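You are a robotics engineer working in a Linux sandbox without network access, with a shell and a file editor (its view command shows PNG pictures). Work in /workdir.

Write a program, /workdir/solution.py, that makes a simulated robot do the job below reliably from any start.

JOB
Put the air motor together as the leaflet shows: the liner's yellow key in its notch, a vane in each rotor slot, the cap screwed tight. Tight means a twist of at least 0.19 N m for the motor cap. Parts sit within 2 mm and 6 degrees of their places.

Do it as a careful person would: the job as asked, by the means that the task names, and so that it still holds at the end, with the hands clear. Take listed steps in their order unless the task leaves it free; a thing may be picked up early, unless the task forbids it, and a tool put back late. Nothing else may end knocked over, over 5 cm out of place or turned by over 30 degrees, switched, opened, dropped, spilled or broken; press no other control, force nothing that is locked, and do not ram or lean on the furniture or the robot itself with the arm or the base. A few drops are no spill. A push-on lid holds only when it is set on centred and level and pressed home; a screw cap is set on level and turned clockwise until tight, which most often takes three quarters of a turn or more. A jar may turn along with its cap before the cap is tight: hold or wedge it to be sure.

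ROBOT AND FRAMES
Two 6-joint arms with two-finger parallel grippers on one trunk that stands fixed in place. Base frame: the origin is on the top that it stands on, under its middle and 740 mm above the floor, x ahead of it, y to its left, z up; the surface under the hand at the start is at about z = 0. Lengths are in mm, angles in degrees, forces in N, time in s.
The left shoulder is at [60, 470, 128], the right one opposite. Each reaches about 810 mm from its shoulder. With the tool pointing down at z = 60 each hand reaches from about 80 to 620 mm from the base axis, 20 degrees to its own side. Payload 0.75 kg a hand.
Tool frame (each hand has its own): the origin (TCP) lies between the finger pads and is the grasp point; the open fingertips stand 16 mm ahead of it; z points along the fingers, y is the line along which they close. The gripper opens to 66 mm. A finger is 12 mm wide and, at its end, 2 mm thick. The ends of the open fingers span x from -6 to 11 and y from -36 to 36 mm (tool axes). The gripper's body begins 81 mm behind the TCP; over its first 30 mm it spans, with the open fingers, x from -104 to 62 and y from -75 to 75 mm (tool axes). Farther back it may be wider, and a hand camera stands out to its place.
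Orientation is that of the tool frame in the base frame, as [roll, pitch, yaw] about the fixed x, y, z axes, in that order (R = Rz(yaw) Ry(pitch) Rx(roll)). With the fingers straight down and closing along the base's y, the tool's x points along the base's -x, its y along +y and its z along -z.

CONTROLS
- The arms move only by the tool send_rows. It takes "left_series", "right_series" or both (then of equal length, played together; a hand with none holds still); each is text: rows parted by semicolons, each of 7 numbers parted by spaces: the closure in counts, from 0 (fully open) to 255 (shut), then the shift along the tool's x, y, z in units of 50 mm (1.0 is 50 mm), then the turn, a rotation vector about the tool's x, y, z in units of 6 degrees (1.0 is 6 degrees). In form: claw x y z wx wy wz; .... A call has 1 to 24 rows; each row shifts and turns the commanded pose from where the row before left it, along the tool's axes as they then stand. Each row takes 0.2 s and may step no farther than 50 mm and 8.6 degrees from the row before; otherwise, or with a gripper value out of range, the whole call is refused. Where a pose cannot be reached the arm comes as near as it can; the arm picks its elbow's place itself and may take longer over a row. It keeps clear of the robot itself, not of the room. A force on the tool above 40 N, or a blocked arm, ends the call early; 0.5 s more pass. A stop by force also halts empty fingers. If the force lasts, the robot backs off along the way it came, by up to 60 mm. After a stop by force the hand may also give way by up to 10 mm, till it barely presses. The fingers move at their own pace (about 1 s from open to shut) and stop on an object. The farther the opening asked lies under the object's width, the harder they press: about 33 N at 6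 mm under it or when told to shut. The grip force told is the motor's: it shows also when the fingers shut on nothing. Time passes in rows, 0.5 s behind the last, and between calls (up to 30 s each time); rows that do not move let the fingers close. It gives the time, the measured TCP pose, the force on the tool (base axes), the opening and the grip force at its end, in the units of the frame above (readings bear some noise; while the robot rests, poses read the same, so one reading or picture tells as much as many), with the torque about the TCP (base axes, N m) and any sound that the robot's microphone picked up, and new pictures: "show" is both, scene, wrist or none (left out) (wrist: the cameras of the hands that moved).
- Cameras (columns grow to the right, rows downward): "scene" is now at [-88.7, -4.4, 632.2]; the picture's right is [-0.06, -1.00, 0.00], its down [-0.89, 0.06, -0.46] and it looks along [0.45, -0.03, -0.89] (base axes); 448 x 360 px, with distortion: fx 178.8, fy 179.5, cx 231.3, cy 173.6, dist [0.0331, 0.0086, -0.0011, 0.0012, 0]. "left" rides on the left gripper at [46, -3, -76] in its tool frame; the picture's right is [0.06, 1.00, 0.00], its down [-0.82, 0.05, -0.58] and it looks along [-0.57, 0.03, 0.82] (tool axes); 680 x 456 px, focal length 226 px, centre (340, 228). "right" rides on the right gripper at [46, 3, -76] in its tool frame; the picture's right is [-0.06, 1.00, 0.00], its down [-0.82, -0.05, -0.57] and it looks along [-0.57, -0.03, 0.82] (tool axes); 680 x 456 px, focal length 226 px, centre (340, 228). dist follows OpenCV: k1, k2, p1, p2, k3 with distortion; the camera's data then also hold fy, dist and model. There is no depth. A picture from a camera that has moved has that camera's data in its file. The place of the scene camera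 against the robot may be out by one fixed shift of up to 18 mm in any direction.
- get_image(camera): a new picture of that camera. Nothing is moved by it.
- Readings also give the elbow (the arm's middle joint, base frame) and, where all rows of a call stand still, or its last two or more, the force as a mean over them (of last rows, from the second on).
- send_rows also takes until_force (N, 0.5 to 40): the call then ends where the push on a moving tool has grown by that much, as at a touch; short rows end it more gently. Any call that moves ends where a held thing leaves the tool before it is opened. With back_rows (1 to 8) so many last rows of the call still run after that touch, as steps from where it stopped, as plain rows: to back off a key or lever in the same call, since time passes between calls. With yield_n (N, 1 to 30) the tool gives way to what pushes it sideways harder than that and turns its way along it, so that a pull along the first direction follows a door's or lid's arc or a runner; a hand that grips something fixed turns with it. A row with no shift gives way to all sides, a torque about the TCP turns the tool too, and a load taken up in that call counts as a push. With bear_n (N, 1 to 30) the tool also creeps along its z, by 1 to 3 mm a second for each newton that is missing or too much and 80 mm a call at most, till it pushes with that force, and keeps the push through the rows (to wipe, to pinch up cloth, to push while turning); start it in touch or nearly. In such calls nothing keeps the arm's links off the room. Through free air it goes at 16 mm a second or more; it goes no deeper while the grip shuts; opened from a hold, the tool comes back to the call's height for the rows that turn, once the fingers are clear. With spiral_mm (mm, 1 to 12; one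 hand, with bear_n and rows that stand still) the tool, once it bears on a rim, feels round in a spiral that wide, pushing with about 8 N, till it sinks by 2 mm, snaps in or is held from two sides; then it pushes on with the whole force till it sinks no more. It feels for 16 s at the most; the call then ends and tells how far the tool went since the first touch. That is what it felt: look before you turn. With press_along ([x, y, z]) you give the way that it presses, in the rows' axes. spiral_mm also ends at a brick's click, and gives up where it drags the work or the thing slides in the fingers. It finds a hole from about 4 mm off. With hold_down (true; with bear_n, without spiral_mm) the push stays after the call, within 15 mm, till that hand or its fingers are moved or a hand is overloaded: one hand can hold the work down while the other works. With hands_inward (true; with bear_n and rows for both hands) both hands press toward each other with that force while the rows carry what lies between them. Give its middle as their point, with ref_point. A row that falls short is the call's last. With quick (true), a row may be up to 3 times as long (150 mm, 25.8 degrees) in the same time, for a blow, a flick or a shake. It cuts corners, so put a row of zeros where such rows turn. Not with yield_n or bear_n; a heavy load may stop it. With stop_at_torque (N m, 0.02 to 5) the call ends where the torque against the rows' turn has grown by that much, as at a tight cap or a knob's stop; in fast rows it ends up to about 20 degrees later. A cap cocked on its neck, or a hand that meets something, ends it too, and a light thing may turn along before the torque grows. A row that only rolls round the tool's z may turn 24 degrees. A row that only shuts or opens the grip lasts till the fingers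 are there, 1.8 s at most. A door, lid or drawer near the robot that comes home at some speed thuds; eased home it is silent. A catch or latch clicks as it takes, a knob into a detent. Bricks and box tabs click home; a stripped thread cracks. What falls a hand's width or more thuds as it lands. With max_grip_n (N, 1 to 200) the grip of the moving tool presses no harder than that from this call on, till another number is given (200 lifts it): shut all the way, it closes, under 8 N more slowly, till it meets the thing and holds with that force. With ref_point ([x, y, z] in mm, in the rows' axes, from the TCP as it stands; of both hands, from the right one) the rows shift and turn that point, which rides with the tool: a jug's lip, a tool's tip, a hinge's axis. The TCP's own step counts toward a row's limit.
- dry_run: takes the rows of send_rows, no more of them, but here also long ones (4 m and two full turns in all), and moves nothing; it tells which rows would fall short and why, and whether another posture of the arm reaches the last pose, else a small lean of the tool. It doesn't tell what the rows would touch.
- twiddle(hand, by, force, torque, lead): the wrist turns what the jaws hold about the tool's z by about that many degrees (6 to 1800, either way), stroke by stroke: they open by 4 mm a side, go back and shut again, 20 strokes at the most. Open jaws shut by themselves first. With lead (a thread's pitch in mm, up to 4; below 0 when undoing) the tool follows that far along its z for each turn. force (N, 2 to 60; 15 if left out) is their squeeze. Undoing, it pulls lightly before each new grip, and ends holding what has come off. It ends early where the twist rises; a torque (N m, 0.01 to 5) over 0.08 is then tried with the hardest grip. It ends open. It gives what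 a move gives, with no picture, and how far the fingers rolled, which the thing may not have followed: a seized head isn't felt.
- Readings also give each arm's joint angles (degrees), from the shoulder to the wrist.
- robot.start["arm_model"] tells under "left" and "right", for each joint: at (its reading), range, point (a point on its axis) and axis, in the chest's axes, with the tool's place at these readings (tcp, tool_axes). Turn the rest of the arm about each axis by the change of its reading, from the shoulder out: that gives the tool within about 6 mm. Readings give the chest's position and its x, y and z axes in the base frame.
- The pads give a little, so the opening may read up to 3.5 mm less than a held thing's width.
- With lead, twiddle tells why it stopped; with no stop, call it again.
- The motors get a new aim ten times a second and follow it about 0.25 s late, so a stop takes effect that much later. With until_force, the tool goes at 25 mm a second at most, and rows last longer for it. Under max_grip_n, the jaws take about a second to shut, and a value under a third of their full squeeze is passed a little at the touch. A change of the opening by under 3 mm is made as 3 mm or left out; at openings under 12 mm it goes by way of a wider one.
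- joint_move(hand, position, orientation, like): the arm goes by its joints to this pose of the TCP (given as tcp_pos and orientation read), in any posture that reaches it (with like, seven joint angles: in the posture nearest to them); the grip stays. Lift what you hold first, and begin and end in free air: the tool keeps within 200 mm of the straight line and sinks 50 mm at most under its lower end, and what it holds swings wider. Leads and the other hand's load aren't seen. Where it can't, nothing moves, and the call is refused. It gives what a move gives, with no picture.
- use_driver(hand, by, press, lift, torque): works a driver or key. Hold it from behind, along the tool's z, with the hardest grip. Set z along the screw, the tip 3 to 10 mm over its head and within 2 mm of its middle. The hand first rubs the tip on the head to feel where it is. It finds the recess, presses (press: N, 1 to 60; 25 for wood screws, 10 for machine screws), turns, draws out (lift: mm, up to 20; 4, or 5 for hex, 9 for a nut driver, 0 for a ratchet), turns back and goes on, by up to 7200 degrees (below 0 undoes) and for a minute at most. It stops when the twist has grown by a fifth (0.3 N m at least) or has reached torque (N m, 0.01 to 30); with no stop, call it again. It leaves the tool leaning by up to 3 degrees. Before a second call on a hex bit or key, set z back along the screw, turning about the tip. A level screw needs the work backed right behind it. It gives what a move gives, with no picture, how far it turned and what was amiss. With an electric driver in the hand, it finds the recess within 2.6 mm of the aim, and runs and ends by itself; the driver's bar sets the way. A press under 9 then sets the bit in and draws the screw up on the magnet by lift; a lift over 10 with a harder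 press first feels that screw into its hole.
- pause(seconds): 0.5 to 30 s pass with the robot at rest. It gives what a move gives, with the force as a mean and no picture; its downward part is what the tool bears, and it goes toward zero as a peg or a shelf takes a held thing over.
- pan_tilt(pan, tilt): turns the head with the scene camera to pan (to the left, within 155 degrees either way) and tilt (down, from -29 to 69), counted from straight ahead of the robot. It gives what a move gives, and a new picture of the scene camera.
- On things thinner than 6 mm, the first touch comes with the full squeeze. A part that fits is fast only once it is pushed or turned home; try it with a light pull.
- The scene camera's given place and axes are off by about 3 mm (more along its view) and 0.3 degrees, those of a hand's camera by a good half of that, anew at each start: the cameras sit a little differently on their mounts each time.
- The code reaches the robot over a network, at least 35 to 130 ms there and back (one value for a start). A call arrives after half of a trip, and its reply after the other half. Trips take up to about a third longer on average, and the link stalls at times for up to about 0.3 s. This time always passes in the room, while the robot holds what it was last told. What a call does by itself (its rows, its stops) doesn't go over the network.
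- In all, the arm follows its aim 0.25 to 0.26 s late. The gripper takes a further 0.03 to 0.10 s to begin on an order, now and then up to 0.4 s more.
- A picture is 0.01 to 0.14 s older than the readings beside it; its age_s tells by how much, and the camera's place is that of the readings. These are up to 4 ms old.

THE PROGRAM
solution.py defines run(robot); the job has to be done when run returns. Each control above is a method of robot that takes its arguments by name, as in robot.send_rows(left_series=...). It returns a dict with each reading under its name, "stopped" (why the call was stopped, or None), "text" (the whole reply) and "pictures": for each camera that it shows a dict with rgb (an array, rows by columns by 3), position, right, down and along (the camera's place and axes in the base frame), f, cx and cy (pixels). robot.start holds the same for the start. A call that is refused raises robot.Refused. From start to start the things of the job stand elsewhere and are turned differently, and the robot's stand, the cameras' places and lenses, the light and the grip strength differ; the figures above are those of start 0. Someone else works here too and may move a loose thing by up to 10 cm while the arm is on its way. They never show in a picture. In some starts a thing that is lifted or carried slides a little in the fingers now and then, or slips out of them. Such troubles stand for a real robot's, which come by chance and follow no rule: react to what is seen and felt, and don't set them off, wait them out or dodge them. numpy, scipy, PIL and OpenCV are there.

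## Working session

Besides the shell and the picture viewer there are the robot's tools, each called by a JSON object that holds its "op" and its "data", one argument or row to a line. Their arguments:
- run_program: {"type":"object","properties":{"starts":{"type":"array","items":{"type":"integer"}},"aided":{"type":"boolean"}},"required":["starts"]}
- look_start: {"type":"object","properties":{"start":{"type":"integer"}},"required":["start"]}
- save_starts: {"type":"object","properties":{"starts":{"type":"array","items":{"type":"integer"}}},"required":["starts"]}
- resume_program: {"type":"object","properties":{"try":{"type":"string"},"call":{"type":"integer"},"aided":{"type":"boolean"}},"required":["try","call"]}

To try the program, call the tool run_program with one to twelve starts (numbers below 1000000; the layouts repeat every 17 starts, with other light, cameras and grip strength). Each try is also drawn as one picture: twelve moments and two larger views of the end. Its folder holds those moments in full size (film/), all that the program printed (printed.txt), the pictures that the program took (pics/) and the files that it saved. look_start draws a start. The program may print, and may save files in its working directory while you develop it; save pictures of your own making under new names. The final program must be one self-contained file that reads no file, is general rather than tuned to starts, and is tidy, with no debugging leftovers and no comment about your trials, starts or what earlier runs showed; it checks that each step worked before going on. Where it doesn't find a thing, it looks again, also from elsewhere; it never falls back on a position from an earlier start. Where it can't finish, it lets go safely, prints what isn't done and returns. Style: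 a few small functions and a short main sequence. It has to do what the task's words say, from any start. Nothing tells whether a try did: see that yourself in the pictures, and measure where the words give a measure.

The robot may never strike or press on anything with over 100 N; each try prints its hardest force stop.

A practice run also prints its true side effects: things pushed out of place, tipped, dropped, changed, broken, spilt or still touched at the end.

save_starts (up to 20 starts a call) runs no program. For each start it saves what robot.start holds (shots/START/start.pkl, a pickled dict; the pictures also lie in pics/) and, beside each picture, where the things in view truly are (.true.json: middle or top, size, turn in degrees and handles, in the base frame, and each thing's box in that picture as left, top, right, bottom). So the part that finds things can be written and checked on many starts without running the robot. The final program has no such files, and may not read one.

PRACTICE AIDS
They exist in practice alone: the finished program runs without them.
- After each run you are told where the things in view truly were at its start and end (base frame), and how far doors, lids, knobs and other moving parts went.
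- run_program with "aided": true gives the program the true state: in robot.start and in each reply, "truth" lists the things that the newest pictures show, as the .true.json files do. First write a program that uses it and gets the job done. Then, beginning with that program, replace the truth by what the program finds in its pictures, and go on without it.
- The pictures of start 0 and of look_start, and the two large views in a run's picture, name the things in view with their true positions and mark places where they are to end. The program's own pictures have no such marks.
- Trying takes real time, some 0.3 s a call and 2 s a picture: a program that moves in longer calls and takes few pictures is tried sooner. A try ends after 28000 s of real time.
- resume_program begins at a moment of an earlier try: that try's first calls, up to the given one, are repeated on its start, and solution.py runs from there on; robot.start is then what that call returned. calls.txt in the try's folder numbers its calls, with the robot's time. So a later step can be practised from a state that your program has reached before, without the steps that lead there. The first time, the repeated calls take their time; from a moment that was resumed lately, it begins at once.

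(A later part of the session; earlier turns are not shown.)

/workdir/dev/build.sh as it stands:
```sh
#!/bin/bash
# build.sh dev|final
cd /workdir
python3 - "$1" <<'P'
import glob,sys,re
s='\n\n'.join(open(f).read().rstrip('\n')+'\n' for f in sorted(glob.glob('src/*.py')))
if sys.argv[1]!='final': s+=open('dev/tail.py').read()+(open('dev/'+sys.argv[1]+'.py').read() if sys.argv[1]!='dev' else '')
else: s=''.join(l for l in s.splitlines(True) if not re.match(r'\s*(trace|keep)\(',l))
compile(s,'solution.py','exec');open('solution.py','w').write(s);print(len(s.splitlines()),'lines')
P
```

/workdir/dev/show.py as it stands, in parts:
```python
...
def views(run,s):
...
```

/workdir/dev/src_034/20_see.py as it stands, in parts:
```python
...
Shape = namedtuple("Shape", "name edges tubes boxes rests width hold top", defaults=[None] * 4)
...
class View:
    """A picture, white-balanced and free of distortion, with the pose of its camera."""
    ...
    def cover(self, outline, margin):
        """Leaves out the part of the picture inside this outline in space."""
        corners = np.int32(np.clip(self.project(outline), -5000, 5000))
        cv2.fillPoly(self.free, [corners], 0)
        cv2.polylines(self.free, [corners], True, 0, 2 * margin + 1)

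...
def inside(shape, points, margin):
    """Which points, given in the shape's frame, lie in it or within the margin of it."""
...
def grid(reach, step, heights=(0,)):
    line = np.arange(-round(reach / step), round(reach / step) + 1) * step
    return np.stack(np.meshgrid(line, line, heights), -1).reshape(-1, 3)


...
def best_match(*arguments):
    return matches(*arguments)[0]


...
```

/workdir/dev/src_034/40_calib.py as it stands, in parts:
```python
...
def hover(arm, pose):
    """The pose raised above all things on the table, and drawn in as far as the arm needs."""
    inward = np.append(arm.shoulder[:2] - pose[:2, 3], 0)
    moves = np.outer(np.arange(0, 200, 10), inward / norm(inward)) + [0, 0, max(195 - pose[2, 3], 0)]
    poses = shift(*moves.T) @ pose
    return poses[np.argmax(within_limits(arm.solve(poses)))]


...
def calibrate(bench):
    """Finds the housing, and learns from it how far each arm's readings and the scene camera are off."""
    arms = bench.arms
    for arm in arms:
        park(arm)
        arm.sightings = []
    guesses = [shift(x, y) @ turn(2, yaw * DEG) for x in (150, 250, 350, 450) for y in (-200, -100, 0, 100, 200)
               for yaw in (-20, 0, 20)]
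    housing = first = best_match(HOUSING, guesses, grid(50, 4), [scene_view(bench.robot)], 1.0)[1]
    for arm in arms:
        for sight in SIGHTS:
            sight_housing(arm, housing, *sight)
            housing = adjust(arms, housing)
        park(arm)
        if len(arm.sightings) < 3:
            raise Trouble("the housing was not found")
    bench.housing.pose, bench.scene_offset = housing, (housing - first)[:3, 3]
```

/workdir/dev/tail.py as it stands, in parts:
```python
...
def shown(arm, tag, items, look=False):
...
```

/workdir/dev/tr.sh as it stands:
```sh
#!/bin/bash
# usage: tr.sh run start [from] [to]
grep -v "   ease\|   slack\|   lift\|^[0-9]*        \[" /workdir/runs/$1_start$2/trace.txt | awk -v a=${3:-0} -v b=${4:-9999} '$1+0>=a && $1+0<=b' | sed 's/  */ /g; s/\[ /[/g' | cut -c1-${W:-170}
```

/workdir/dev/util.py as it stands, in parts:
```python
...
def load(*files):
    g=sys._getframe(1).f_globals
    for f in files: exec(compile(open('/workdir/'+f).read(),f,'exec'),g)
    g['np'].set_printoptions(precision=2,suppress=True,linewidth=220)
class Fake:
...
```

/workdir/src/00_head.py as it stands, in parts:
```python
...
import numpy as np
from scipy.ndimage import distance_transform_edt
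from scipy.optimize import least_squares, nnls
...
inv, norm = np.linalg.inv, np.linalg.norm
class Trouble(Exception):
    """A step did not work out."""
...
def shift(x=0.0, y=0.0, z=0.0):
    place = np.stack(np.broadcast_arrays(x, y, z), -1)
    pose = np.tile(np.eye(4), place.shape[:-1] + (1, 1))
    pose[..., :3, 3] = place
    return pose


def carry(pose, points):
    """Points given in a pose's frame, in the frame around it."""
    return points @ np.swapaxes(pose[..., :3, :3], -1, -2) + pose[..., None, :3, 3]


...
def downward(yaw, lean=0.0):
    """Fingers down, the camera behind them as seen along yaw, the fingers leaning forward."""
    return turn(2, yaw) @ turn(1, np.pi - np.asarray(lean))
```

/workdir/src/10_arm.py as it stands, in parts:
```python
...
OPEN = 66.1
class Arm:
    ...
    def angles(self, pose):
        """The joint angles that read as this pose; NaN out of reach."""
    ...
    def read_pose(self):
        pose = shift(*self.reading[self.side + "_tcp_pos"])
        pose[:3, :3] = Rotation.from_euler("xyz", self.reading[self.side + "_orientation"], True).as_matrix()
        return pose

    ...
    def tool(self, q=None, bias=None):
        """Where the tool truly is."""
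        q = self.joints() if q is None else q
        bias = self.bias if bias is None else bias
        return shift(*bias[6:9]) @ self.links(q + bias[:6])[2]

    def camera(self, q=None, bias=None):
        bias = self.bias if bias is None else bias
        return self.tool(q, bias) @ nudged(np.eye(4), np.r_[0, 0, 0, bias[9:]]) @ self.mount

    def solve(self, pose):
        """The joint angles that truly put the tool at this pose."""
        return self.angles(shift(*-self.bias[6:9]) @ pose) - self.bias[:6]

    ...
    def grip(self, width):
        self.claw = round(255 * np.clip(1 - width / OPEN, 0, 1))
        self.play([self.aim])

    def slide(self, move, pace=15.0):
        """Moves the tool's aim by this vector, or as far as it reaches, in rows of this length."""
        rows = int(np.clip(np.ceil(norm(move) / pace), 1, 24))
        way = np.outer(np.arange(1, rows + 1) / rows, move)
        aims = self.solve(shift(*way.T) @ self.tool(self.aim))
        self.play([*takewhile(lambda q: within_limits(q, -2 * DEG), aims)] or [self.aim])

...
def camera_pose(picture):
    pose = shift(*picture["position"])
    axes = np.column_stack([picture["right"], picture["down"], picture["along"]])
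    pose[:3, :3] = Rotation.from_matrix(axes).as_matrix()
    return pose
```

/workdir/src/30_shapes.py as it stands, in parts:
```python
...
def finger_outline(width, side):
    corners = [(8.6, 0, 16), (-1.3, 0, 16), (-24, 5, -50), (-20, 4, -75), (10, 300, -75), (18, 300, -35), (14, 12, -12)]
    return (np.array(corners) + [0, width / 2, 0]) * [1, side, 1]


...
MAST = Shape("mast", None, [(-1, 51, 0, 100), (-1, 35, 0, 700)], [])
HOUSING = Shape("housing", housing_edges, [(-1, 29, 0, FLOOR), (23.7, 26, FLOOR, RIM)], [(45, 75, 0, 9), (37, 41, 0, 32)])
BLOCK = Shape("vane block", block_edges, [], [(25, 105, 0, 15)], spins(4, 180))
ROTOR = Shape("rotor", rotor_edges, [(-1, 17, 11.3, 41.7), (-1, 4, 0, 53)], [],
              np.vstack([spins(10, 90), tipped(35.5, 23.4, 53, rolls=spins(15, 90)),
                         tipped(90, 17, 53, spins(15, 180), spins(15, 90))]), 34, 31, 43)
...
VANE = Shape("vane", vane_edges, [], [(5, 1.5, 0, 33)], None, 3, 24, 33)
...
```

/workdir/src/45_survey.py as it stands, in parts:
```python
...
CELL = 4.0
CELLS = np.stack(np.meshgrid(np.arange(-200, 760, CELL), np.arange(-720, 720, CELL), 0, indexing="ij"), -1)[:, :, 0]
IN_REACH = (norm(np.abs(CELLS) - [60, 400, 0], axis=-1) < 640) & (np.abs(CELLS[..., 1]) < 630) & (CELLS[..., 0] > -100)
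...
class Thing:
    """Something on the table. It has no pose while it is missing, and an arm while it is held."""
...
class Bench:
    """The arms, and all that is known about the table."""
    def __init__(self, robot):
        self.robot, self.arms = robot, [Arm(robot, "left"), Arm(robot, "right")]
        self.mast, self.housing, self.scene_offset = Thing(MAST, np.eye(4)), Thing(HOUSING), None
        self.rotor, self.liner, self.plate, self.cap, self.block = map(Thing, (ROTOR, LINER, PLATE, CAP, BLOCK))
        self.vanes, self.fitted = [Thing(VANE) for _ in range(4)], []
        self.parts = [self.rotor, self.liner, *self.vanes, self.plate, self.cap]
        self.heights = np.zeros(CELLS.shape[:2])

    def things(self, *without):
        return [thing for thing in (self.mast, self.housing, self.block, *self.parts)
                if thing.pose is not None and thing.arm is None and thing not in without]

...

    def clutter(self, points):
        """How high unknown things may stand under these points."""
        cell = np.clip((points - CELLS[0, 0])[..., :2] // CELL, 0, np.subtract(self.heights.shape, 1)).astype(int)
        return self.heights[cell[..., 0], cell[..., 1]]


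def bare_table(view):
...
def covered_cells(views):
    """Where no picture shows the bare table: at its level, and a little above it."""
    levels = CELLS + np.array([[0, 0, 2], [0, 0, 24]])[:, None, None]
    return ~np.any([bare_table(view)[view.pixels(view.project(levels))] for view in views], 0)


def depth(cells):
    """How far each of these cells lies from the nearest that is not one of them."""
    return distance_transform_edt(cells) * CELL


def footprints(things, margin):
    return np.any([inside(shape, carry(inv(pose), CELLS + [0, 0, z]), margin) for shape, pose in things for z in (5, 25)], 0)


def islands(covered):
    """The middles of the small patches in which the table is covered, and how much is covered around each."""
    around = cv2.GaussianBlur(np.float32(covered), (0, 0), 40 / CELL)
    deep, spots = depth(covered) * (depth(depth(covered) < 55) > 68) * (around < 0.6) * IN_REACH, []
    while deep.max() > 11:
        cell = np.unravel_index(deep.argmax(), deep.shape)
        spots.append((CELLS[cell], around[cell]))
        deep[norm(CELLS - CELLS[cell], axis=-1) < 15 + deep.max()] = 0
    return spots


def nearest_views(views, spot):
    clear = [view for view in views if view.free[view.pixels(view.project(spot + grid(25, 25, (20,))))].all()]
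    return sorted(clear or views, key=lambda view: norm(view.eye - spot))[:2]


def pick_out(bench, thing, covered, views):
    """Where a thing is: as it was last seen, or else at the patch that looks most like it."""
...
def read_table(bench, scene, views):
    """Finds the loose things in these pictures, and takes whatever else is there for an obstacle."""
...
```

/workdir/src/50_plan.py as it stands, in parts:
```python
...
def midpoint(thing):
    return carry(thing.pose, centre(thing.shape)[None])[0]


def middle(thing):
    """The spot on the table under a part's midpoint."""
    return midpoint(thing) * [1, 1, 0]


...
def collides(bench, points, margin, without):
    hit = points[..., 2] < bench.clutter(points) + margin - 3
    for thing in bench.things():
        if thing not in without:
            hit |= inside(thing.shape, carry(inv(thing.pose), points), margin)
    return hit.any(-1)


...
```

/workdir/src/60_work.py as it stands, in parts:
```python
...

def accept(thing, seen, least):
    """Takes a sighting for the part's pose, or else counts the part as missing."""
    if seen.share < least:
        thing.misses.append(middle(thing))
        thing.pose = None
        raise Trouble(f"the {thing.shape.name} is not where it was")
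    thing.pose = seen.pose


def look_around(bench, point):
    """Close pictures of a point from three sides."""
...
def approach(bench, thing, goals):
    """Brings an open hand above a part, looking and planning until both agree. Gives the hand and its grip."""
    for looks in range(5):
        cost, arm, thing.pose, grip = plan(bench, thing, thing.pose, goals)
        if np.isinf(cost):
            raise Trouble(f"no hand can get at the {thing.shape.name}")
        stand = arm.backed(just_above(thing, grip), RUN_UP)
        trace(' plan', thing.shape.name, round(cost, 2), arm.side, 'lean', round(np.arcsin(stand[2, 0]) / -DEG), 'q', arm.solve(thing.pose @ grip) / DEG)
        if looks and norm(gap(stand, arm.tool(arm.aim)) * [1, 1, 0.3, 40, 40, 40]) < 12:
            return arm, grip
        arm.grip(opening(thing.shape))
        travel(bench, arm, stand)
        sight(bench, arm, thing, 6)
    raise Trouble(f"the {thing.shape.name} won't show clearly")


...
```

```bash
cd /workdir && cat > dev/surv.py <<'P'
"""surv.py RUN START: first survey again, offline, with its maps"""
from show import *
load('src/40_calib.py','src/45_survey.py','src/50_plan.py','src/60_work.py')
import show
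def trace(*a):
    if VERB: print(*a)
VERB=False
def keep(b): pass
def surveys(run,s):
    H,V=views(run,s);out=[]
    for i,v in enumerate(V):
        if v.name=='scene' and i>=8 and all(w.name==V[i-1].name for w in V[i-8:i]) and V[i-1].name!='scene' and 'surv' in V[i-1].name: out.append((v,V[i-8:i]))
    return H,out,V
def fresh(run,s,H):
    start,log,_,cal=pickle.load(open(f'runs/{run}_start{s}/log.pkl','rb'))
    B=Bench(Fake(start));B.housing.pose=H
    for A,c in zip(B.arms,cal): A.bias,A.mount=c;A.aim=A.solve(shift(300,420*A.sign,270)@downward(0))
    return B
def pic(m): return cv2.flip(cv2.resize(m,None,fx=3,fy=3,interpolation=0),-1)
if __name__=='__main__':
    VERB=True
    H,S,V=surveys(*sys.argv[1:3]);print([v.name for v in V][:24],len(S))
    scene,vs=S[int(sys.argv[3]) if len(sys.argv)>3 else 0];B=fresh(*sys.argv[1:3],H);read_table(B,scene,vs)
    low,high=covered_cells([scene,*vs]);m=np.zeros(low.shape+(3,),np.uint8);m[...,0]=low*255;m[...,1]=high*160;m[...,2]=footprints(B.things(),12)*200;m[~IN_REACH]//=2
    cv2.imwrite('view/a.png',np.vstack([pic(m),pic(np.uint8(np.dstack([B.heights*.9]*3)))]))
P
python3 dev/surv.py 040 208 | cut -c1-300 | tail -8; grep -n "shown(" src/*.py | cut -c1-170 | head -20
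```

```text
[] 0
src/60_work.py:55:            trace('  around', yaw, shown(arm, 'around', []))
src/60_work.py:81:    trace('  inspect', shape.name, np.array([seen.share]), seen.proof, gap(seen.pose, thing.pose) * U, 'tilt', round(tilt(seen.pose) / DEG), shown(bench
src/60_work.py:93:    trace('  sight', shape.name, round(seen.share, 2), gap(seen.pose, thing.pose) * U, shown(arm, 'sight', [(shape, seen.pose)]))
src/60_work.py:111:    trace('  held', shape.name, round(seen.share, 2), gap(inv(tool) @ seen.pose, thing.held) * U, 'w', arm.width(), shown(arm, 'held', [(shape, seen.po
src/60_work.py:123:    trace(' done', thing.shape.name, round(score, 2), 'height', round(pose[2, 3] - thing.pose[2, 3], 1), shown(arm, 'done', [(thing.shape, thing.pose)]
src/60_work.py:241:        trace('  WIGGLE', shown(arm, 'wiggle', [(thing.shape, pose)], look=True))Traceback (most recent call last):
  File "/workdir/dev/surv.py", line 23, in <module>
    scene,vs=S[int(sys.argv[3]) if len(sys.argv)>3 else 0];B=fresh(*sys.argv[1:3],H);read_table(B,scene,vs)
             ~^^^^^^^^^^^^^^^^^^^^^^^^^^^^^^^^^^^^^^^^^^^^
IndexError: list index out of range
```

```bash
cd /workdir && ls runs/040_start208/pics | grep png | tr '\n' ' '; cat runs/040_start208/pics/050_scene.json; cat > dev/surv.py <<'P'
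"""surv.py RUN START [k]: a survey again, offline, with its maps"""
from util import *
import os
load('src/00_head.py','src/10_arm.py','src/20_see.py','src/30_shapes.py','src/40_calib.py','src/45_survey.py','src/50_plan.py','src/60_work.py')
VERB=False
def trace(*a):
    if VERB: print(*a)
def keep(b): pass
def fresh(run,s):
    start,log,H,cal=pickle.load(open(f'runs/{run}_start{s}/log.pkl','rb'))
    B=Bench(Fake(start));B.housing.pose=H
    for A,c in zip(B.arms,cal):
        A.given=inv(A.read_pose())@camera_pose(start['pictures'][A.side]);A.bias,A.mount=c;A.aim=A.solve(shift(300,420*A.sign,270)@downward(0))
    return B
def picture(f):
    j=json.load(open(f[:-3]+'json'));j['rgb']=cv2.imread(f)[...,::-1].copy();return j
def wrist(B,f):
    A=B.arms['right' in f];p=picture(f);q=A.angles(camera_pose(p)@inv(A.given));v=View(p,A.camera(q),A.white);v.rgb=p['rgb'];v.tool=A.tool(q)
    for sg in (1,-1): v.cover(carry(v.tool,finger_outline(66,sg)),3)
    return v
def scene(B,f):
    p=picture(f);return View(p,shift(*B.scene_offset)@camera_pose(p),np.median(p['rgb'][100:200,140:300],(0,1)))
def surveys(run,s):
    B=fresh(run,s);fs=sorted(glob.glob(f'runs/{run}_start{s}/pics/*.png'),key=lambda f:int(os.path.basename(f).split('_')[0]))
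    B.scene_offset=np.zeros(3);first=[f for f in fs if 'scene' in f and not os.path.basename(f).startswith('000')][0]
    B.scene_offset=(B.housing.pose-best_match(HOUSING,[B.housing.pose],grid(30,2),[scene(B,first)],1.0)[1])[:3,3]
    return B,[(f,fs[i-8:i]) for i,f in enumerate(fs) if i>8 and 'scene' in f and all('left' in g for g in fs[i-8:i-4]) and all('right' in g for g in fs[i-4:i]) and picture(fs[i-1])['position'][2]>330]
def pic(m): return cv2.flip(cv2.resize(m,None,fx=2.4,fy=2.4,interpolation=0),-1)
if __name__=='__main__':
    VERB=True
    B,S=surveys(*sys.argv[1:3]);f,ws=S[int(sys.argv[3]) if len(sys.argv)>3 else 0];sc,vs=scene(B,f),[wrist(B,w) for w in ws];read_table(B,sc,vs)
    low,high=covered_cells([sc,*vs]);m=np.zeros(low.shape+(3,),np.uint8);m[...,0]=low*255;m[...,1]=high*160;m[...,2]=footprints(B.things(),12)*200;m[~IN_REACH]//=2
    cv2.imwrite('view/a.png',np.hstack([pic(m),pic(np.uint8(np.dstack([B.heights*.9]*3)))]))
P
python3 dev/surv.py 040 208 | cut -c1-300 | tail -4
```

```text
000_left.png 000_right.png 000_scene.png 003_scene.png 005_left.png 008_left.png 010_left.png 013_left.png 015_left.png 018_left.png 023_right.png 025_right.png 028_right.png 030_right.png 033_right.png 035_right.png 040_left.png 043_left.png 045_left.png 047_left.png 051_right.png 054_right.png 056_right.png 058_right.png 061_scene.png 066_scene.png 070_scene.png 074_scene.png 078_scene.png 082_scene.png 086_scene.png 090_scene.png       [652. 320.   0.] -0.04 0.57
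      [660. 348.   0.] -0.02 0.58
pick_out rotor 0.04 [ 690.14 -368.02    1.83] -15 36
vanes [0.04 0.03 0.65 0.66 0.63 0.62]cat: runs/040_start208/pics/050_scene.json: No such file or directory
```

View /workdir/view/a.png

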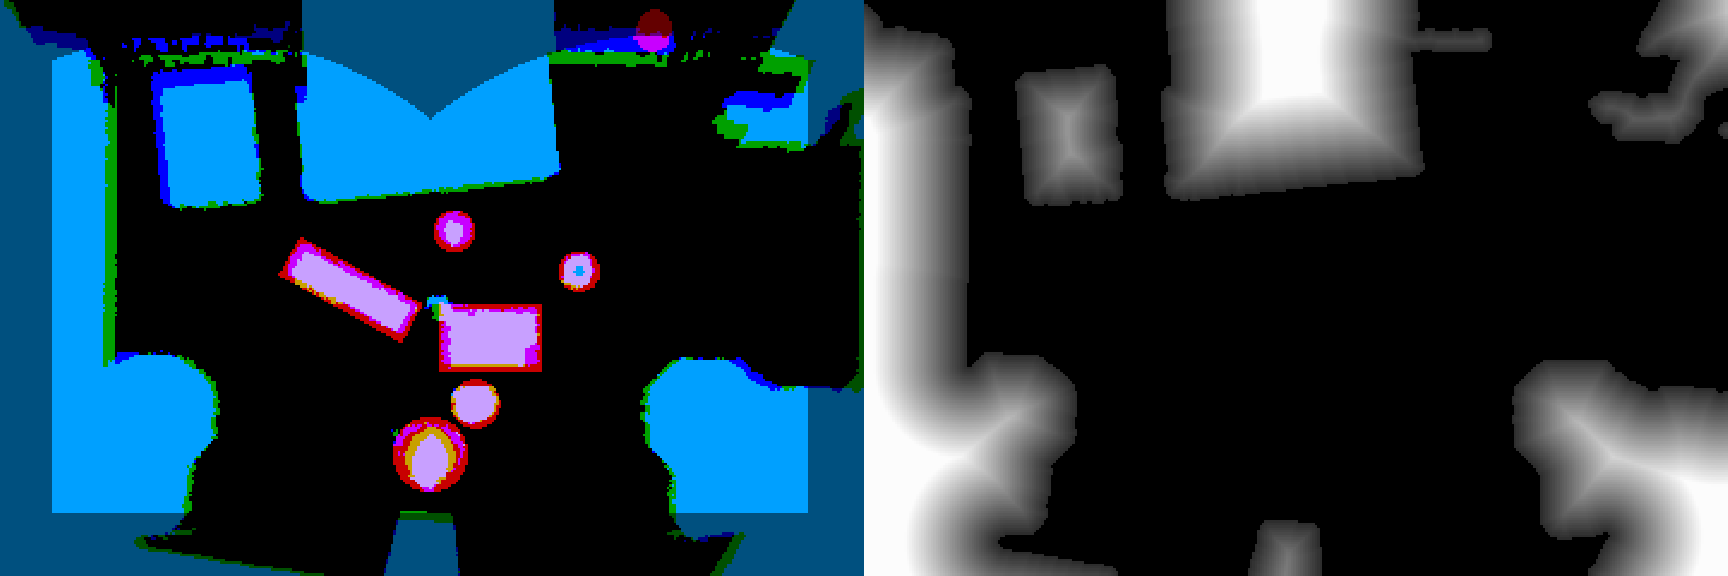

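```bash
cd /workdir && nproc && free -g | head -2 && ls runs/*/log.pkl | wc -l && du -sh runs && cat > dev/survall.py <<'P'
"""survall.py: the first survey of every stored run, against the layout's true places"""
from surv import *
import surv,multiprocessing as mp
cv2.setNumThreads(1)
def one(d):
    run,s=os.path.basename(d).split('_start')
    try: B,S=surveys(run,s)
    except Exception as e: return None
    if not S: return None
    T={t['name']:t for t in json.load(open(glob.glob(f'/workdir/shots/{int(s)%17}/pics/*scene*.true.json')[0]))['things']}
    f,ws=S[0];sc,vs=scene(B,f),[wrist(B,w) for w in ws];LOG=[];surv.trace=lambda *a:LOG.append(a);t0=time.process_time();read_table(B,sc,vs);out=[]
    for th,n in ((B.rotor,'slotted rotor'),(B.liner,'cylinder liner'),(B.plate,'brass end plate'),(B.cap,'motor cap'),(B.block,'vane block')):
        e=999 if th.pose is None else norm(middle(th)[:2]-T[n]['centre'][:2])
        if e>12: out.append(f'{n} off {e:.0f} '+('' if th.pose is None else str(middle(th)[:2].round())))
    if any(v.pose is None for v in B.vanes): out.append('vanes')
    sc=sorted([a[2] for a in LOG if a[0].strip()==''],reverse=True)+[-1,-1]
    return f'{run}_{s}',out,sc[0],sc[1],len(sc)-2,time.process_time()-t0
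if __name__=='__main__':
    ds=sorted(os.path.dirname(f) for f in glob.glob('runs/*/log.pkl') if int(f[5:8])>=int(sys.argv[1]))
    R=[r for r in mp.Pool().map(one,ds,1) if r]
    for r in R:
        if r[1] or r[2]-r[3]<0.12: print(*r[:5])
    a=np.array([r[2:] for r in R]);print(len(R),'surveys; best',np.percentile(a[:,0],[0,10,50]),'second',np.percentile(a[:,1],[50,90,100]),'islands',np.percentile(a[:,2],[50,100]),'cpu',a[:,3].mean())
P
export OMP_NUM_THREADS=1; time timeout 560 python3 dev/survall.py 26
```

```text
2
               total        used        free      shared  buff/cache   available
Mem:               3           0           3           0           0           3
113
7.9G	runs
real	9m20.012s
user	0m0.340s
sys	0m0.044s
```

```bash
cd /workdir && pkill -f survall; export OMP_NUM_THREADS=1; ls -d runs/*/log.pkl | cut -c6-8 | uniq -c | tr '\n' ' '; df -h /workdir | tail -1; time python3 -c "
import sys;sys.path.insert(0,'dev')
from survall import *
print(one('runs/040_start208'));print(one('runs/040_start209'))"
```

```text
      1 005       1 006       1 009       6 014       6 015       2 016       1 017       1 018       1 019       4 022       4 023       6 024       4 025      12 026       3 027       6 031      12 034      12 035       6 036       6 037       6 038      12 040 /dev/vda        252G  9.5G   72G  12% /
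('040_208', ['slotted rotor off 587 [ 705. -372.]'], np.float64(0.04), np.float64(-0.02), 9, 31.275409787999997)
('040_209', [], np.float64(0.48), np.float64(0.12), 5, 16.040516250000003)
real	0m48.547s
user	0m48.341s
sys	0m0.144s
```

```bash
cd /workdir && cp -r src dev/src_040 && sed -n 88,135p src/45_survey.py && sed -n 38,84p src/60_work.py | cut -c1-150 && cat dev/drop.py
```

```text
    clear = [view for view in views if view.free[view.pixels(view.project(spot + grid(25, 25, (20,))))].all()]
    return sorted(clear or views, key=lambda view: norm(view.eye - spot))[:2]


def pick_out(bench, thing, covered, views):
    """Where a thing is: as it was last seen, or else at the patch that looks most like it."""
    shape, others = thing.shape, bench.things(thing)
    if thing.pose is not None:
        score, pose = best_match(shape, [thing.pose], grid(8, 2), nearest_views(views, thing.pose[:3, 3]), 1.2, others)
        trace('still', shape.name, round(score, 2))
        if score > 0.6:
            return pose
    best, found, shifts = 0 if shape is ROTOR else 0.15, None, grid(45 if shape is BLOCK else 21, 3)
    for spot, around in islands(covered):
        score, pose = best_match(shape, shift(*spot) @ shape.rests, shifts, nearest_views(views, spot), 1.2, others)
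        if shape is ROTOR:
            score += 0.15 - 0.6 * around
            trace('     ', spot, round(score, 2), round(around, 2))
        score -= 0.12 * sum(norm((miss - spot)[:2]) < 35 for miss in thing.misses)
        if score > best:
            best, found = score, pose
    trace('pick_out', shape.name, round(best, 2), *([] if found is None else [found[:3, 3], round(heading(found) / DEG), round(tilt(found) / DEG)]))
    return found


def count_vanes(bench, views):
    """Notes in which pockets of the block the loose vanes stand."""
    matches = []
    if bench.block.pose is not None:
        near = nearest_views(views, bench.block.pose[:3, 3])
        bench.block.pose = fit(BLOCK, bench.block.pose, near, doubt(5, 1, 0.3, 4), bench.things(bench.block)).pose
        matches = [best_match(VANE, [pose], grid(3, 1), nearest_views(views, pose[:3, 3]), 0.8, [bench.block])
                   for pose in bench.block.pose @ POCKETS]
        trace('vanes', np.array([m[0] for m in matches]))
    poses = [pose for score, pose in sorted(matches, key=lambda match: -match[0]) if score > 0.15]
    for vane in bench.loose(bench.vanes):
        vane.pose = poses.pop(0) if poses else None


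def read_table(bench, scene, views):
    """Finds the loose things in these pictures, and takes whatever else is there for an obstacle."""
    low, high = covered_cells([scene, *views])
    covered = (low | high) & ~footprints([bench.mast, bench.housing], 12)
    for thing in bench.loose([bench.cap, bench.plate, bench.block, bench.liner, bench.rotor]):
        thing.pose = pick_out(bench, thing, covered, views)
        if thing.pose is not None:
            covered &= ~footprints([thing], 12)
    count_vanes(bench, views)
    if seen.share < least:
        thing.misses.append(middle(thing))
        thing.pose = None
        raise Trouble(f"the {thing.shape.name} is not where it was")
    thing.pose = seen.pose


def look_around(bench, point):
    """Close pictures of a point from three sides."""
    arm, views = bench.nearest_arm(point), []
    arm.grip(OPEN)
    for yaw in (0, -110, 110, 55, -55):
        q = viewpoints(arm, [*point[:2], max(point[2], 20)], yaw, 20, 95)
        q = q[crowding(bench, arm, q, OPEN, []) < 2]
        if len(q) and len(views) < 3:
            travel(bench, arm, arm.tool(q[0]))
            views.append(arm.look())
            trace('  around', yaw, shown(arm, 'around', []))
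    return views


def likeliest(shape, guesses, shifts, views, others):
    """The best fit near any of these guesses, either way up, and wherever a liner's key points."""
    guesses = [pose for _, pose in matches(shape, guesses, shifts, views, 2.0, others)[:6]]
    if shape.name not in EITHER_WAY_UP:
        guesses.append(guesses[0] @ turned_over(shape))
    if shape is LINER:
        guesses += [best_match(KEY, guess @ spins(3), grid(2, 1), views, 1.2, others)[1] for guess in guesses[::6]]
    fits = [fit(shape, guess, views, doubt(3, 1, 2 if aslant(guess, 3) else 0.3, 10), others, FAR_FIT) for guess in guesses]
    trace('   fits', np.array([f.share for f in fits]), [int(f.proof) for f in fits])
    return max(fits, key=lambda seen: seen.proof)


def inspect(bench, thing):
    """Finds out how a loose part stands, lies or leans on something."""
    shape, others, views = thing.shape, bench.things(thing), look_around(bench, midpoint(thing))
    if not views:
        return
    seen = likeliest(shape, [thing.pose, *shift(*middle(thing)) @ shape.rests], grid(24, 2), views, others)
    if seen.share < 0.6:
        pivot = shift(*midpoint(Thing(shape, seen.pose)))
        leaning = likeliest(shape, pivot @ LEANS @ inv(pivot) @ seen.pose, grid(10, 2, (0, 4, 8, 12)), views, others)
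        seen = leaning if leaning.share > seen.share + 0.1 else seen
    trace('  inspect', shape.name, np.array([seen.share]), seen.proof, gap(seen.pose, thing.pose) * U, 'tilt', round(tilt(seen.pose) / DEG), shown(ben
    accept(thing, seen, 0.35)




# ---- sabotage: each part is let fall once, from the carrying height, beside the housing or the vane block
_line_up, DROPPED = line_up, set()
RNG = np.random.default_rng()
def line_up(bench, thing):
    if thing.shape is not VANE and id(thing) not in DROPPED:
        DROPPED.add(id(thing)); arm = thing.arm
        for _ in range(50):
            if RNG.random() < 0.7:
                a = RNG.uniform(0, 2 * np.pi); p = (bench.housing.pose @ [RNG.uniform(45, 70) * np.cos(a), RNG.uniform(55, 95) * np.sin(a), 0, 1])[:3]
            else: p = (bench.block.pose @ [RNG.choice([-1, 1]) * RNG.uniform(30, 45), RNG.uniform(-110, 110), 0, 1])[:3]
            here = arm.tool(arm.aim); goal = shift(*(p - here[:3, 3]) + [0, 0, RNG.uniform(150, 190)]) @ here
            if within_limits(arm.solve(goal)) and norm(p[:2]) > 130: break
        rise(arm); arm.swing(arm.solve(hover(arm, goal))); arm.swing(arm.solve(goal)); arm.grip(OPEN); arm.grip(0)
        trace('SABDROP', thing.shape.name, p, carry(inv(bench.housing.pose), p[None])[0], shown(arm, 'drop', [(thing.shape, thing.pose)], look=True))
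        raise Trouble('SAB dropped')
    return _line_up(bench, thing)
```

```bash
cd /workdir && python3 - <<'P'
def sub(f,a,b):
    s=open(f).read();assert s.count(a)==1,(f,a,s.count(a));open(f,'w').write(s.replace(a,b))
f='src/45_survey.py'
sub(f,'''def islands(covered):
    """The middles of the small patches in which the table is covered, and how much is covered around each."""
    around = cv2.GaussianBlur(np.float32(covered), (0, 0), 40 / CELL)
    deep, spots = depth(covered) * (depth(depth(covered) < 55) > 68) * (around < 0.6) * IN_REACH, []
''','''def islands(covered, known):
    """The middles of the small covered patches beside the known things, and how much is covered around each."""
    rest = covered & ~footprints(known, 10)
    around = cv2.GaussianBlur(np.float32(rest), (0, 0), 40 / CELL)
    deep, spots = depth(covered) * rest * (depth(depth(rest) < 55) > 68) * (around < 0.6) * IN_REACH, []
''')
sub(f,'def pick_out(bench, thing, covered, views):','def pick_out(bench, thing, patches, views):')
sub(f,'for spot, around in islands(covered):','for spot, around in patches:')
sub(f,'''    covered = (low | high) & ~footprints([bench.mast, bench.housing], 12)
''','''    known = [bench.mast, bench.wall, bench.housing]
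''')
sub(f,'''        thing.pose = pick_out(bench, thing, covered, views)
        if thing.pose is not None:
            covered &= ~footprints([thing], 12)
''','''        thing.pose = pick_out(bench, thing, islands(low | high, known), views)
        if thing.pose is not None:
            known.append(thing)
''')
sub(f,'''        self.mast, self.housing, self.scene_offset = Thing(MAST, np.eye(4)), Thing(HOUSING), None
''','''        self.mast, self.wall, self.housing = Thing(MAST, np.eye(4)), Thing(WALL), Thing(HOUSING)
''')
sub(f,'''        self.heights = np.zeros(CELLS.shape[:2])
''','''        self.heights, self.scene_offset = np.zeros(CELLS.shape[:2]), None
''')
sub(f,'(self.mast, self.housing, self.block, *self.parts)','(self.mast, self.wall, self.housing, self.block, *self.parts)')
sub('src/30_shapes.py','''HOUSING = Shape(''','''WALL = Shape("wall", None, [], [(150, 1000, -50, 1000)])
BEHIND = shift(600)  # the middle of the wall's box, from the housing: the wall looks just like the table
HOUSING = Shape(''')
sub('src/40_calib.py','''    bench.housing.pose, bench.scene_offset = housing, (housing - first)[:3, 3]
''','''    bench.housing.pose, bench.wall.pose, bench.scene_offset = housing, housing @ BEHIND, (housing - first)[:3, 3]
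''')
f='src/60_work.py'
sub(f,'''def accept(thing, seen, least):
    """Takes a sighting for the part's pose, or else counts the part as missing."""
    if seen.share < least:
        thing.misses.append(middle(thing))
        thing.pose = None
        raise Trouble(f"the {thing.shape.name} is not where it was")
''','''def lose(thing, why):
    """Counts a part as missing, so that it is looked for anew."""
    thing.misses.append(middle(thing))
    thing.pose = None
    raise Trouble(why)


def accept(thing, seen, least):
    if seen.share < least:
        lose(thing, f"the {thing.shape.name} is not where it was")
''')
sub(f,'''    shape, others, views = thing.shape, bench.things(thing), look_around(bench, midpoint(thing))
    if not views:
''','''    shape, others = thing.shape, bench.things(thing)
    try:
        views = look_around(bench, midpoint(thing))
    except Trouble as trouble:
        lose(thing, trouble)
    if not views:
''')
sub(f,'''raise Trouble(f"no hand can get at the {thing.shape.name}")''','''lose(thing, f"no hand can get at the {thing.shape.name}")''')
s=open('dev/surv.py').read().replace("B.housing.pose=H\n","B.housing.pose=H;B.wall.pose=H@BEHIND\n");open('dev/surv.py','w').write(s)
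s=open('dev/survall.py').read().replace("mp.Pool().map(one,ds,1)","mp.get_context('spawn').Pool(2).map(one,ds,1)");open('dev/survall.py','w').write(s)
P
export OMP_NUM_THREADS=1; python3 dev/surv.py 040 208 | cut -c1-200
cat > dev/fall.py <<'P'


# ---- sabotage: each part is let fall once while it is being raised
_take, DROPPED = take, set()
RNG = np.random.default_rng()
def take(bench, thing, goals):
    _take(bench, thing, goals)
    if thing.shape is not VANE and id(thing) not in DROPPED:
        DROPPED.add(id(thing)); arm = thing.arm
        here = arm.tool(arm.aim); k = RNG.uniform(0.4, 1)
        arm.slide((hover(arm, here) - here)[:3, 3] * k, 20)
        arm.claw = round(255 * np.clip(1 - (thing.shape.width + RNG.uniform(2, 6)) / OPEN, 0, 1))
        try: arm.slide([*RNG.normal(0, 12, 2), 30], 8)
        except Trouble: pass
        arm.grip(0)
        trace('SABDROP', thing.shape.name, round(k, 2), shown(arm, 'drop', [(thing.shape, thing.pose)], look=True))
        raise Trouble('SAB dropped')
P
dev/build.sh fall; (nohup python3 dev/survall.py 34 > /tmp/survall.txt 2>&1 &)
```

```text
pick_out cap 0.92 [ 84. -75.  43.] 180 180
pick_out end plate 0.96 [372. -40.   0.] 0 0
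pick_out vane block 0.88 [275. 133.   0.] 152 0
pick_out liner 0.87 [ 305. -248.    0.] 130 0
      [ 556. -520.    0.] -0.19 0.59
      [ 308. -248.    0.] 0.42 0.03
      [ 524. -612.    0.] -0.06 0.57
      [ 608. -628.    0.] -0.19 0.57
      [ 588. -556.    0.] -0.21 0.6
      [ 524. -572.    0.] -0.11 0.59
      [248. -12.   0.] 0.61 0.08
      [640. 556.   0.] -0.06 0.35
pick_out rotor 0.61 [245.  -9.   0.] 70 0
vanes [0.04 0.03 0.65 0.66 0.63 0.62]
1472 lines
```

```bash
cd /workdir && pkill -f survall; pkill -f multiprocessing; python3 - <<'P'
def sub(f,a,b):
    s=open(f).read();assert s.count(a)==1,(f,a,s.count(a));open(f,'w').write(s.replace(a,b))
sub('src/00_head.py','from scipy.ndimage import distance_transform_edt','from scipy.ndimage import binary_fill_holes, distance_transform_edt')
sub('src/45_survey.py','''    return np.any([inside(shape, carry(inv(pose), CELLS + [0, 0, z]), margin) for shape, pose in things for z in (5, 25)], 0)
''','''    return np.any([binary_fill_holes(inside(shape, carry(inv(pose), CELLS + [0, 0, z]), margin))
                   for shape, pose in things for z in (5, 25)], 0)
''')
P
export OMP_NUM_THREADS=1; dev/build.sh fall; (nohup python3 dev/survall.py 34 > /tmp/survall.txt 2>&1 &); python3 dev/sum.py 040 207 211 218 | cut -c1-260; sleep 420; cat /tmp/survall.txt
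```

```text
1473 lines
== 040_start207 708 end 895 robot 665 | insp r0.83 l0.91 p0.92 c0.79 
  gates 0.6 | 0.8 | 0.8 | 1.0 | 0.3 1.0z3 | 0.6z3 | 2.0 0.8 | 1.5 1.6 1.8 | 
  done r0.69/-2.0 l0.69/-1.0 v0.63/1.0 v0.58/-1.5 v0.82/-1.5 v0.77/-2.0 p0.96/0.0 c0.73/0.5
   334 WIGGLE T[292, -11, 112] y-107 t2 T[273, 250, 8] y-94 t0
   337 TROUBLE the vane does not go in
   701 tight stroke 1085 [0.05 0.06 0.04 0.08 0.4  0.38]
== 040_start211 843 end 1030 robot 800 | insp r0.84 r0.07 r0.10 r0.76 l0.88 p0.93 c0.95 
  gates 2.2 1.8z2 1.8 | 0.3 | 0.3 | 1.4 1.1 | 0.4 | 1.0 | 0.3 | 0.9 | 
  done r0.72/-2.0 l0.66/1.5 v0.78/-1.0 v0.72/-2.0 v0.59/-0.5 v0.77/-1.5 p0.96/0.0 c0.82/0.0
   92 TROUBLE the left arm was stopped in row 5 (left hand): the held thing left the tool; the commanded pose is now the measured one
   126 TROUBLE the rotor is not where it was
   170 TROUBLE the rotor is not where it was
   248 slip rotor 0.85 [-2.1  0.   4.1 -0.2 -4.  -0.6]
   835 tight stroke 1090 [0.12 0.19 0.28 0.29 0.32 0.34]
== 040_start218 818 end 973 robot 738 | insp r0.83 l0.86 p0.91 p0.92 c0.93 
  gates 0.8 | 1.8 3.5 3.5z2 1.6z2 2.2 2.1 | 1.1 | 0.4 | 0.6 | 0.4 | 1.2 | 1.4z3 0.6 | 
  done r0.63/-1.0 l0.69/-0.5 v0.75/2.5 v0.76/0.0 v0.58/-1.5 v0.78/-1.0 p0.96/-0.5 c0.7/-1.5
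   168 slip liner 0.81 [-2.4  0.   5.6 -0.1 -7.8  0.2]
   193 slip liner 0.75 [-0.5 -0.   2.7 -0.  -2.3 -0.2]
   202 WIGGLE T[244, 50, 90] y-90 t9
   206 slip liner 0.55 [ 8.2  0.  -7.2 -0.1 19.   0.5]
   206 TROUBLE the liner does not go in
   230 slip liner 0.9 [ -8.4  -0.1   6.4   0.4 -17.9  -0. ]
   262 WIGGLE T[244, 51, 92] y-89 t0
   268 slip liner 0.76 [ 1.5  0.4 -0.6 -0.2  1.8  2.2]
   543 TROUBLE the right arm was stopped in row 7 (right hand): the held thing left the tool; the commanded pose is now the measured one
   809 tight stroke 1085 [0.04 0.07 0.05 0.1  0.36 0.33]
```

```bash
cd /workdir && W=150 dev/tr.sh 040 211 90 215 | grep -v "^[0-9]* \[" | head -50; sleep 200; cat /tmp/survall.txt
```

```text
91 held rotor 0.86 [0.16 -0.25 -0.02 0.59 0.45 -0.39] w 33.6 T[407, 225, 57] y56 t1
92 TROUBLE the left arm was stopped in row 5 (left hand): the held thing left the tool; the commanded pose is now the measured one
113 still cap 0.93
113 still end plate 0.97
113 still vane block 0.97
113 still liner 0.75
113 pick_out rotor 0.58 [451.69 369.33 1.83] -42 36
113 vanes [0.72 0.71 0.74 0.74 0.02 0.02]
117 around 0 
121 around -110 
125 around 110 
125 fits [0.07 0.06 0.07 0.02 0.05 0.07] [-657, -636, -616, -692, -617, -615]
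125 fits [0.14 0.15 0.13 0.12 0.1 0.14] [-457, -448, -474, -523, -535, -546]
126 inspect rotor [0.07] -615 [12.2 -13.69 15.36 -1.48 -67.39 -112.3 ] tilt 91 T[459, 456, 23] y43 t35
126 TROUBLE the rotor is not where it was
157 still cap 0.93
157 still end plate 0.97
157 still vane block 0.92
157 still liner 0.74
157 pick_out rotor 0.77 [480.69 500.33 1.83] -42 36
157 vanes [0.73 0.72 0.71 0.75 0.02 0.02]
161 around 0 
165 around -110 
169 around 110 
169 fits [0.09 0.09 0.1 0.11 0.07 0.08] [-577, -562, -553, -573, -626, -604]
169 fits [0.05 0.08 0.11 0.1 0.06 0.07] [-623, -578, -554, -562, -624, -592]
170 inspect rotor [0.1] -553 [28.93 -15.04 15.66 19.73 -65. -113.16] tilt 90 T[486, 585, 23] y43 t35
170 TROUBLE the rotor is not where it was
199 still cap 0.92
199 still end plate 0.97
199 still vane block 0.92
199 still liner 0.75
199 pick_out rotor 0.19 [485. 569. 0.] 50 0
199 vanes [0.72 0.7 0.73 0.73 0.02 0.01]
203 around 0 
207 around 110 
211 around 55 
211 fits [0.76 0.75 0.76 0.66 0.45 0.67] [368, 361, 370, 221, -68, 247]
212 inspect rotor [0.76] 370 [8.01 34.85 0.5 31.78 22.94 -89.33] tilt 35 T[486, 587, 23] y43 t35
212 plan rotor 1.9 left lean -14 q [8.29 18.69 103.86 17.18 49.98 85.35]
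034_136 [] 0.61 0.52 3
034_138 [] 0.4 0.32 8
034_141 [] 0.54 0.52 9
034_143 [] 0.42 0.35 7
034_151 ['slotted rotor off 591 [ 249. -535.]'] 0.52 0.39 6
034_152 [] 0.26 0.15 3
034_169 ['slotted rotor off 382 [  3. -45.]'] 0.53 0.34 5
035_169 ['slotted rotor off 379 [  6. -39.]'] 0.53 0.27 4
035_175 ['slotted rotor off 338 [ 2. 51.]'] 0.49 0.43 9
035_177 ['slotted rotor off 426 [17. 48.]'] 0.56 0.51 5
036_181 ['slotted rotor off 197 [221. -33.]'] 0.41 0.36 6
036_182 ['slotted rotor off 13 [324. 320.]'] 0.53 0.27 9
037_183 [] 0.48 0.42 3
037_185 ['slotted rotor off 587 [ 251. -531.]'] 0.49 0.41 7
037_186 ['slotted rotor off 390 [ 3. 45.]'] 0.55 0.32 5
038_189 ['slotted rotor off 423 [ 20. -45.]'] 0.54 0.41 4
038_191 [] 0.45 0.39 5
038_192 ['slotted rotor off 335 [11. 43.]'] 0.5 0.46 9
038_194 [] 0.51 0.4 5
040_209 [] 0.48 0.46 8
040_211 [] 0.55 0.49 4
040_216 ['slotted rotor off 14 [325. 323.]'] 0.62 0.24 11
54 surveys; best [0.26 0.43 0.53] second [0.27 0.46 0.52] islands [ 5. 11.] cpu 21.825089233425928
```

```bash
cd /workdir && python3 - <<'P'
def sub(f,a,b):
    s=open(f).read();assert s.count(a)==1,(f,a,s.count(a));open(f,'w').write(s.replace(a,b))
f='src/45_survey.py'
s=open(f).read();a=s.index('def islands(');b=s.index('def nearest_views')
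s=s[:a]+'''def islands(covered, known, shifts):
    """The small covered patches beside the known things. For each its middle, those of the shifts
    that stay on it, and how much is covered around it."""
    rest = covered & ~footprints(known, 12)
    around = cv2.GaussianBlur(np.float32(rest), (0, 0), 40 / CELL)
    deep, found = depth(covered) * rest * (depth(depth(rest) < 55) > 68) * (around < 0.6) * IN_REACH, []
    while deep.max() > 11:
        cell = np.unravel_index(deep.argmax(), deep.shape)
        found.append((CELLS[cell], shifts[rest[cells(CELLS[cell] + shifts)]], around[cell]))
        deep[norm(CELLS - CELLS[cell], axis=-1) < 15 + deep.max()] = 0
    return found


'''+s[b:];open(f,'w').write(s)
sub(f,'''
    def clutter(self, points):
        """How high unknown things may stand under these points."""
        cell = np.clip((points - CELLS[0, 0])[..., :2] // CELL, 0, np.subtract(self.heights.shape, 1)).astype(int)
        return self.heights[cell[..., 0], cell[..., 1]]
''','''

def cells(points):
    """Rows and columns of the cells under these points."""
    cell = np.clip(np.rint((points - CELLS[0, 0])[..., :2] / CELL), 0, np.subtract(CELLS.shape[:2], 1)).astype(int)
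    return cell[..., 0], cell[..., 1]
''')
sub(f,'''        self.heights, self.scene_offset = np.zeros(CELLS.shape[:2]), None
''','''        self.heights = np.zeros(CELLS.shape[:2])  # how high unknown things may stand in each cell
        self.scene_offset = None
''')
sub('src/50_plan.py','bench.clutter(points)','bench.heights[cells(points)]')
sub(f,'def pick_out(bench, thing, patches, views):','def pick_out(bench, thing, covered, known, views):')
sub(f,'''    best, found, shifts = 0 if shape is ROTOR else 0.15, None, grid(45 if shape is BLOCK else 21, 3)
    for spot, around in patches:
''','''    best, found = 0 if shape is ROTOR else 0.15, None
    for spot, shifts, around in islands(covered, known, grid(45 if shape is BLOCK else 21, 3)):
''')
sub(f,'pick_out(bench, thing, islands(low | high, known), views)','pick_out(bench, thing, low | high, known, views)')
P
grep -n "clutter" src/*.py; export OMP_NUM_THREADS=1; dev/build.sh fall; (nohup python3 dev/survall.py 34 > /tmp/survall.txt 2>&1 &); sleep 500; cat /tmp/survall.txt
```

```text
1476 lines
034_141 [] 0.54 0.45 8
034_152 [] 0.26 0.15 3
034_169 ['slotted rotor off 19 [388. -16.]'] 0.25 0.22 3
035_169 [] 0.27 0.22 3
035_175 [] 0.44 0.38 9
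035_177 [] 0.51 0.4 3
036_182 ['slotted rotor off 13 [324. 320.]'] 0.53 0.23 9
037_186 [] 0.26 0.24 3
038_189 [] 0.42 0.37 5
038_192 [] 0.46 0.38 8
040_216 ['slotted rotor off 14 [325. 323.]'] 0.62 0.23 11
54 surveys; best [0.25 0.39 0.51] second [0.11 0.33 0.45] islands [ 5. 11.] cpu 15.890323486611111
```

```bash
cd /workdir && export OMP_NUM_THREADS=1; cat > /tmp/t.py <<'P'
import sys;sys.path.insert(0,'/workdir/dev')
from surv import *
import surv
for rs in sys.argv[1:]:
    B,S=surveys(*rs.split('_'));f,ws=S[0];sc,vs=scene(B,f),[wrist(B,w) for w in ws];LOG=[];surv.trace=lambda *a:LOG.append(a);read_table(B,sc,vs)
    low,high=covered_cells([sc,*vs]);rest=(low|high)&~footprints(B.things(B.rotor,*B.vanes),12)
    print(rs,middle(B.rotor).round(),[(a[1][:2].astype(int).tolist(),float(a[2]),int(rest[norm(CELLS-a[1],axis=-1)<18].sum())) for a in LOG if a[0].strip()=='' and a[2]>0.1])
P
python3 /tmp/t.py 034_141 034_169 035_175 037_186 034_140 & python3 /tmp/t.py 035_177 038_189 038_192 040_208 038_191 035_174; wait
```

```text
034_141 [282. 247.   0.] [([524, -436], 0.13, 69), ([12, 64], 0.45, 21), ([276, 244], 0.54, 53), ([632, 224], 0.19, 34)]
034_169 [388. -16.   0.] [([388, -28], 0.25, 69), ([524, 108], 0.22, 49)]
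035_175 [281. 247.   0.] [([576, -492], 0.14, 69), ([284, 244], 0.44, 69), ([4, 68], 0.38, 25), ([632, 224], 0.25, 36), ([168, -36], 0.29, 9)]
037_186 [385. -36.   0.] [([388, -24], 0.26, 69), ([284, -308], 0.24, 24)]
034_140 [244.  -9.   0.] [([244, -12], 0.59, 44), ([636, 452], 0.11, 38), ([32, 56], 0.24, 26)]
035_177 [407. 227.   0.] [([404, 224], 0.51, 69), ([20, 60], 0.4, 22)]
038_189 [449. -26.   0.] [([452, -32], 0.42, 69), ([20, -60], 0.37, 12)]
038_192 [281. 247.   0.] [([20, 64], 0.38, 19), ([284, 244], 0.46, 69), ([632, 224], 0.2, 36)]
040_208 [245.  -9.   0.] [([248, -12], 0.61, 42)]
038_191 [244.  -9.   0.] [([244, -12], 0.5, 44), ([32, 56], 0.23, 20)]
035_174 [244.  -9.   0.] [([244, -12], 0.43, 44)]
```

```bash
cd /workdir && python3 - <<'P'
def sub(f,a,b):
    s=open(f).read();assert s.count(a)==1,(f,a,s.count(a));open(f,'w').write(s.replace(a,b))
f='src/45_survey.py'
sub(f,'''    that stay on it, and how much is covered around it."""
    rest = covered & ~footprints(known, 12)
    around = cv2.GaussianBlur(np.float32(rest), (0, 0), 40 / CELL)
''','''    that stay on it, and how much it is like a part: solid, with bare table around it."""
    rest = covered & ~footprints(known, 12)
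    solid, around = (cv2.GaussianBlur(np.float32(rest), (0, 0), reach / CELL) for reach in (9, 40))
    likeness = 0.15 - 0.6 * around - np.maximum(0.62 - solid, 0)
''')
sub(f,'shifts)]], around[cell]))','shifts)]], likeness[cell]))')
sub(f,'for spot, shifts, around in islands','for spot, shifts, likeness in islands')
sub(f,'''        if shape is ROTOR:
            score += 0.15 - 0.6 * around
            trace('     ', spot, round(score, 2), round(around, 2))
''','''        if shape is ROTOR:  # grey on grey, so its edges alone tell little
            score += likeness
            trace('     ', spot, round(score, 2), round(likeness, 2))
''')
P
export OMP_NUM_THREADS=1; python3 /tmp/t.py 034_141 034_169 035_175 037_186 034_140 & python3 /tmp/t.py 035_177 038_189 038_192 040_208 038_191 035_174; wait; dev/build.sh fall
```

```text
034_141 [282. 247.   0.] [([524, -436], 0.13, 69), ([12, 64], 0.18, 21), ([276, 244], 0.54, 53), ([632, 224], 0.11, 34)]
034_169 [388. -16.   0.] [([388, -28], 0.25, 69), ([524, 108], 0.22, 49)]
035_175 [281. 247.   0.] [([576, -492], 0.14, 69), ([284, 244], 0.44, 69), ([4, 68], 0.22, 25), ([632, 224], 0.18, 36)]
037_186 [385. -36.   0.] [([388, -24], 0.26, 69)]
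034_140 [244.  -9.   0.] [([244, -12], 0.59, 44)]
035_177 [407. 227.   0.] [([404, 224], 0.51, 69), ([20, 60], 0.15, 22)]
038_189 [449. -26.   0.] [([452, -32], 0.42, 69)]
038_192 [281. 247.   0.] [([284, 244], 0.46, 69), ([632, 224], 0.12, 36)]
040_208 [245.  -9.   0.] [([248, -12], 0.58, 42)]
038_191 [244.  -9.   0.] [([244, -12], 0.5, 44)]
035_174 [244.  -9.   0.] [([244, -12], 0.42, 44)]
1477 lines
```

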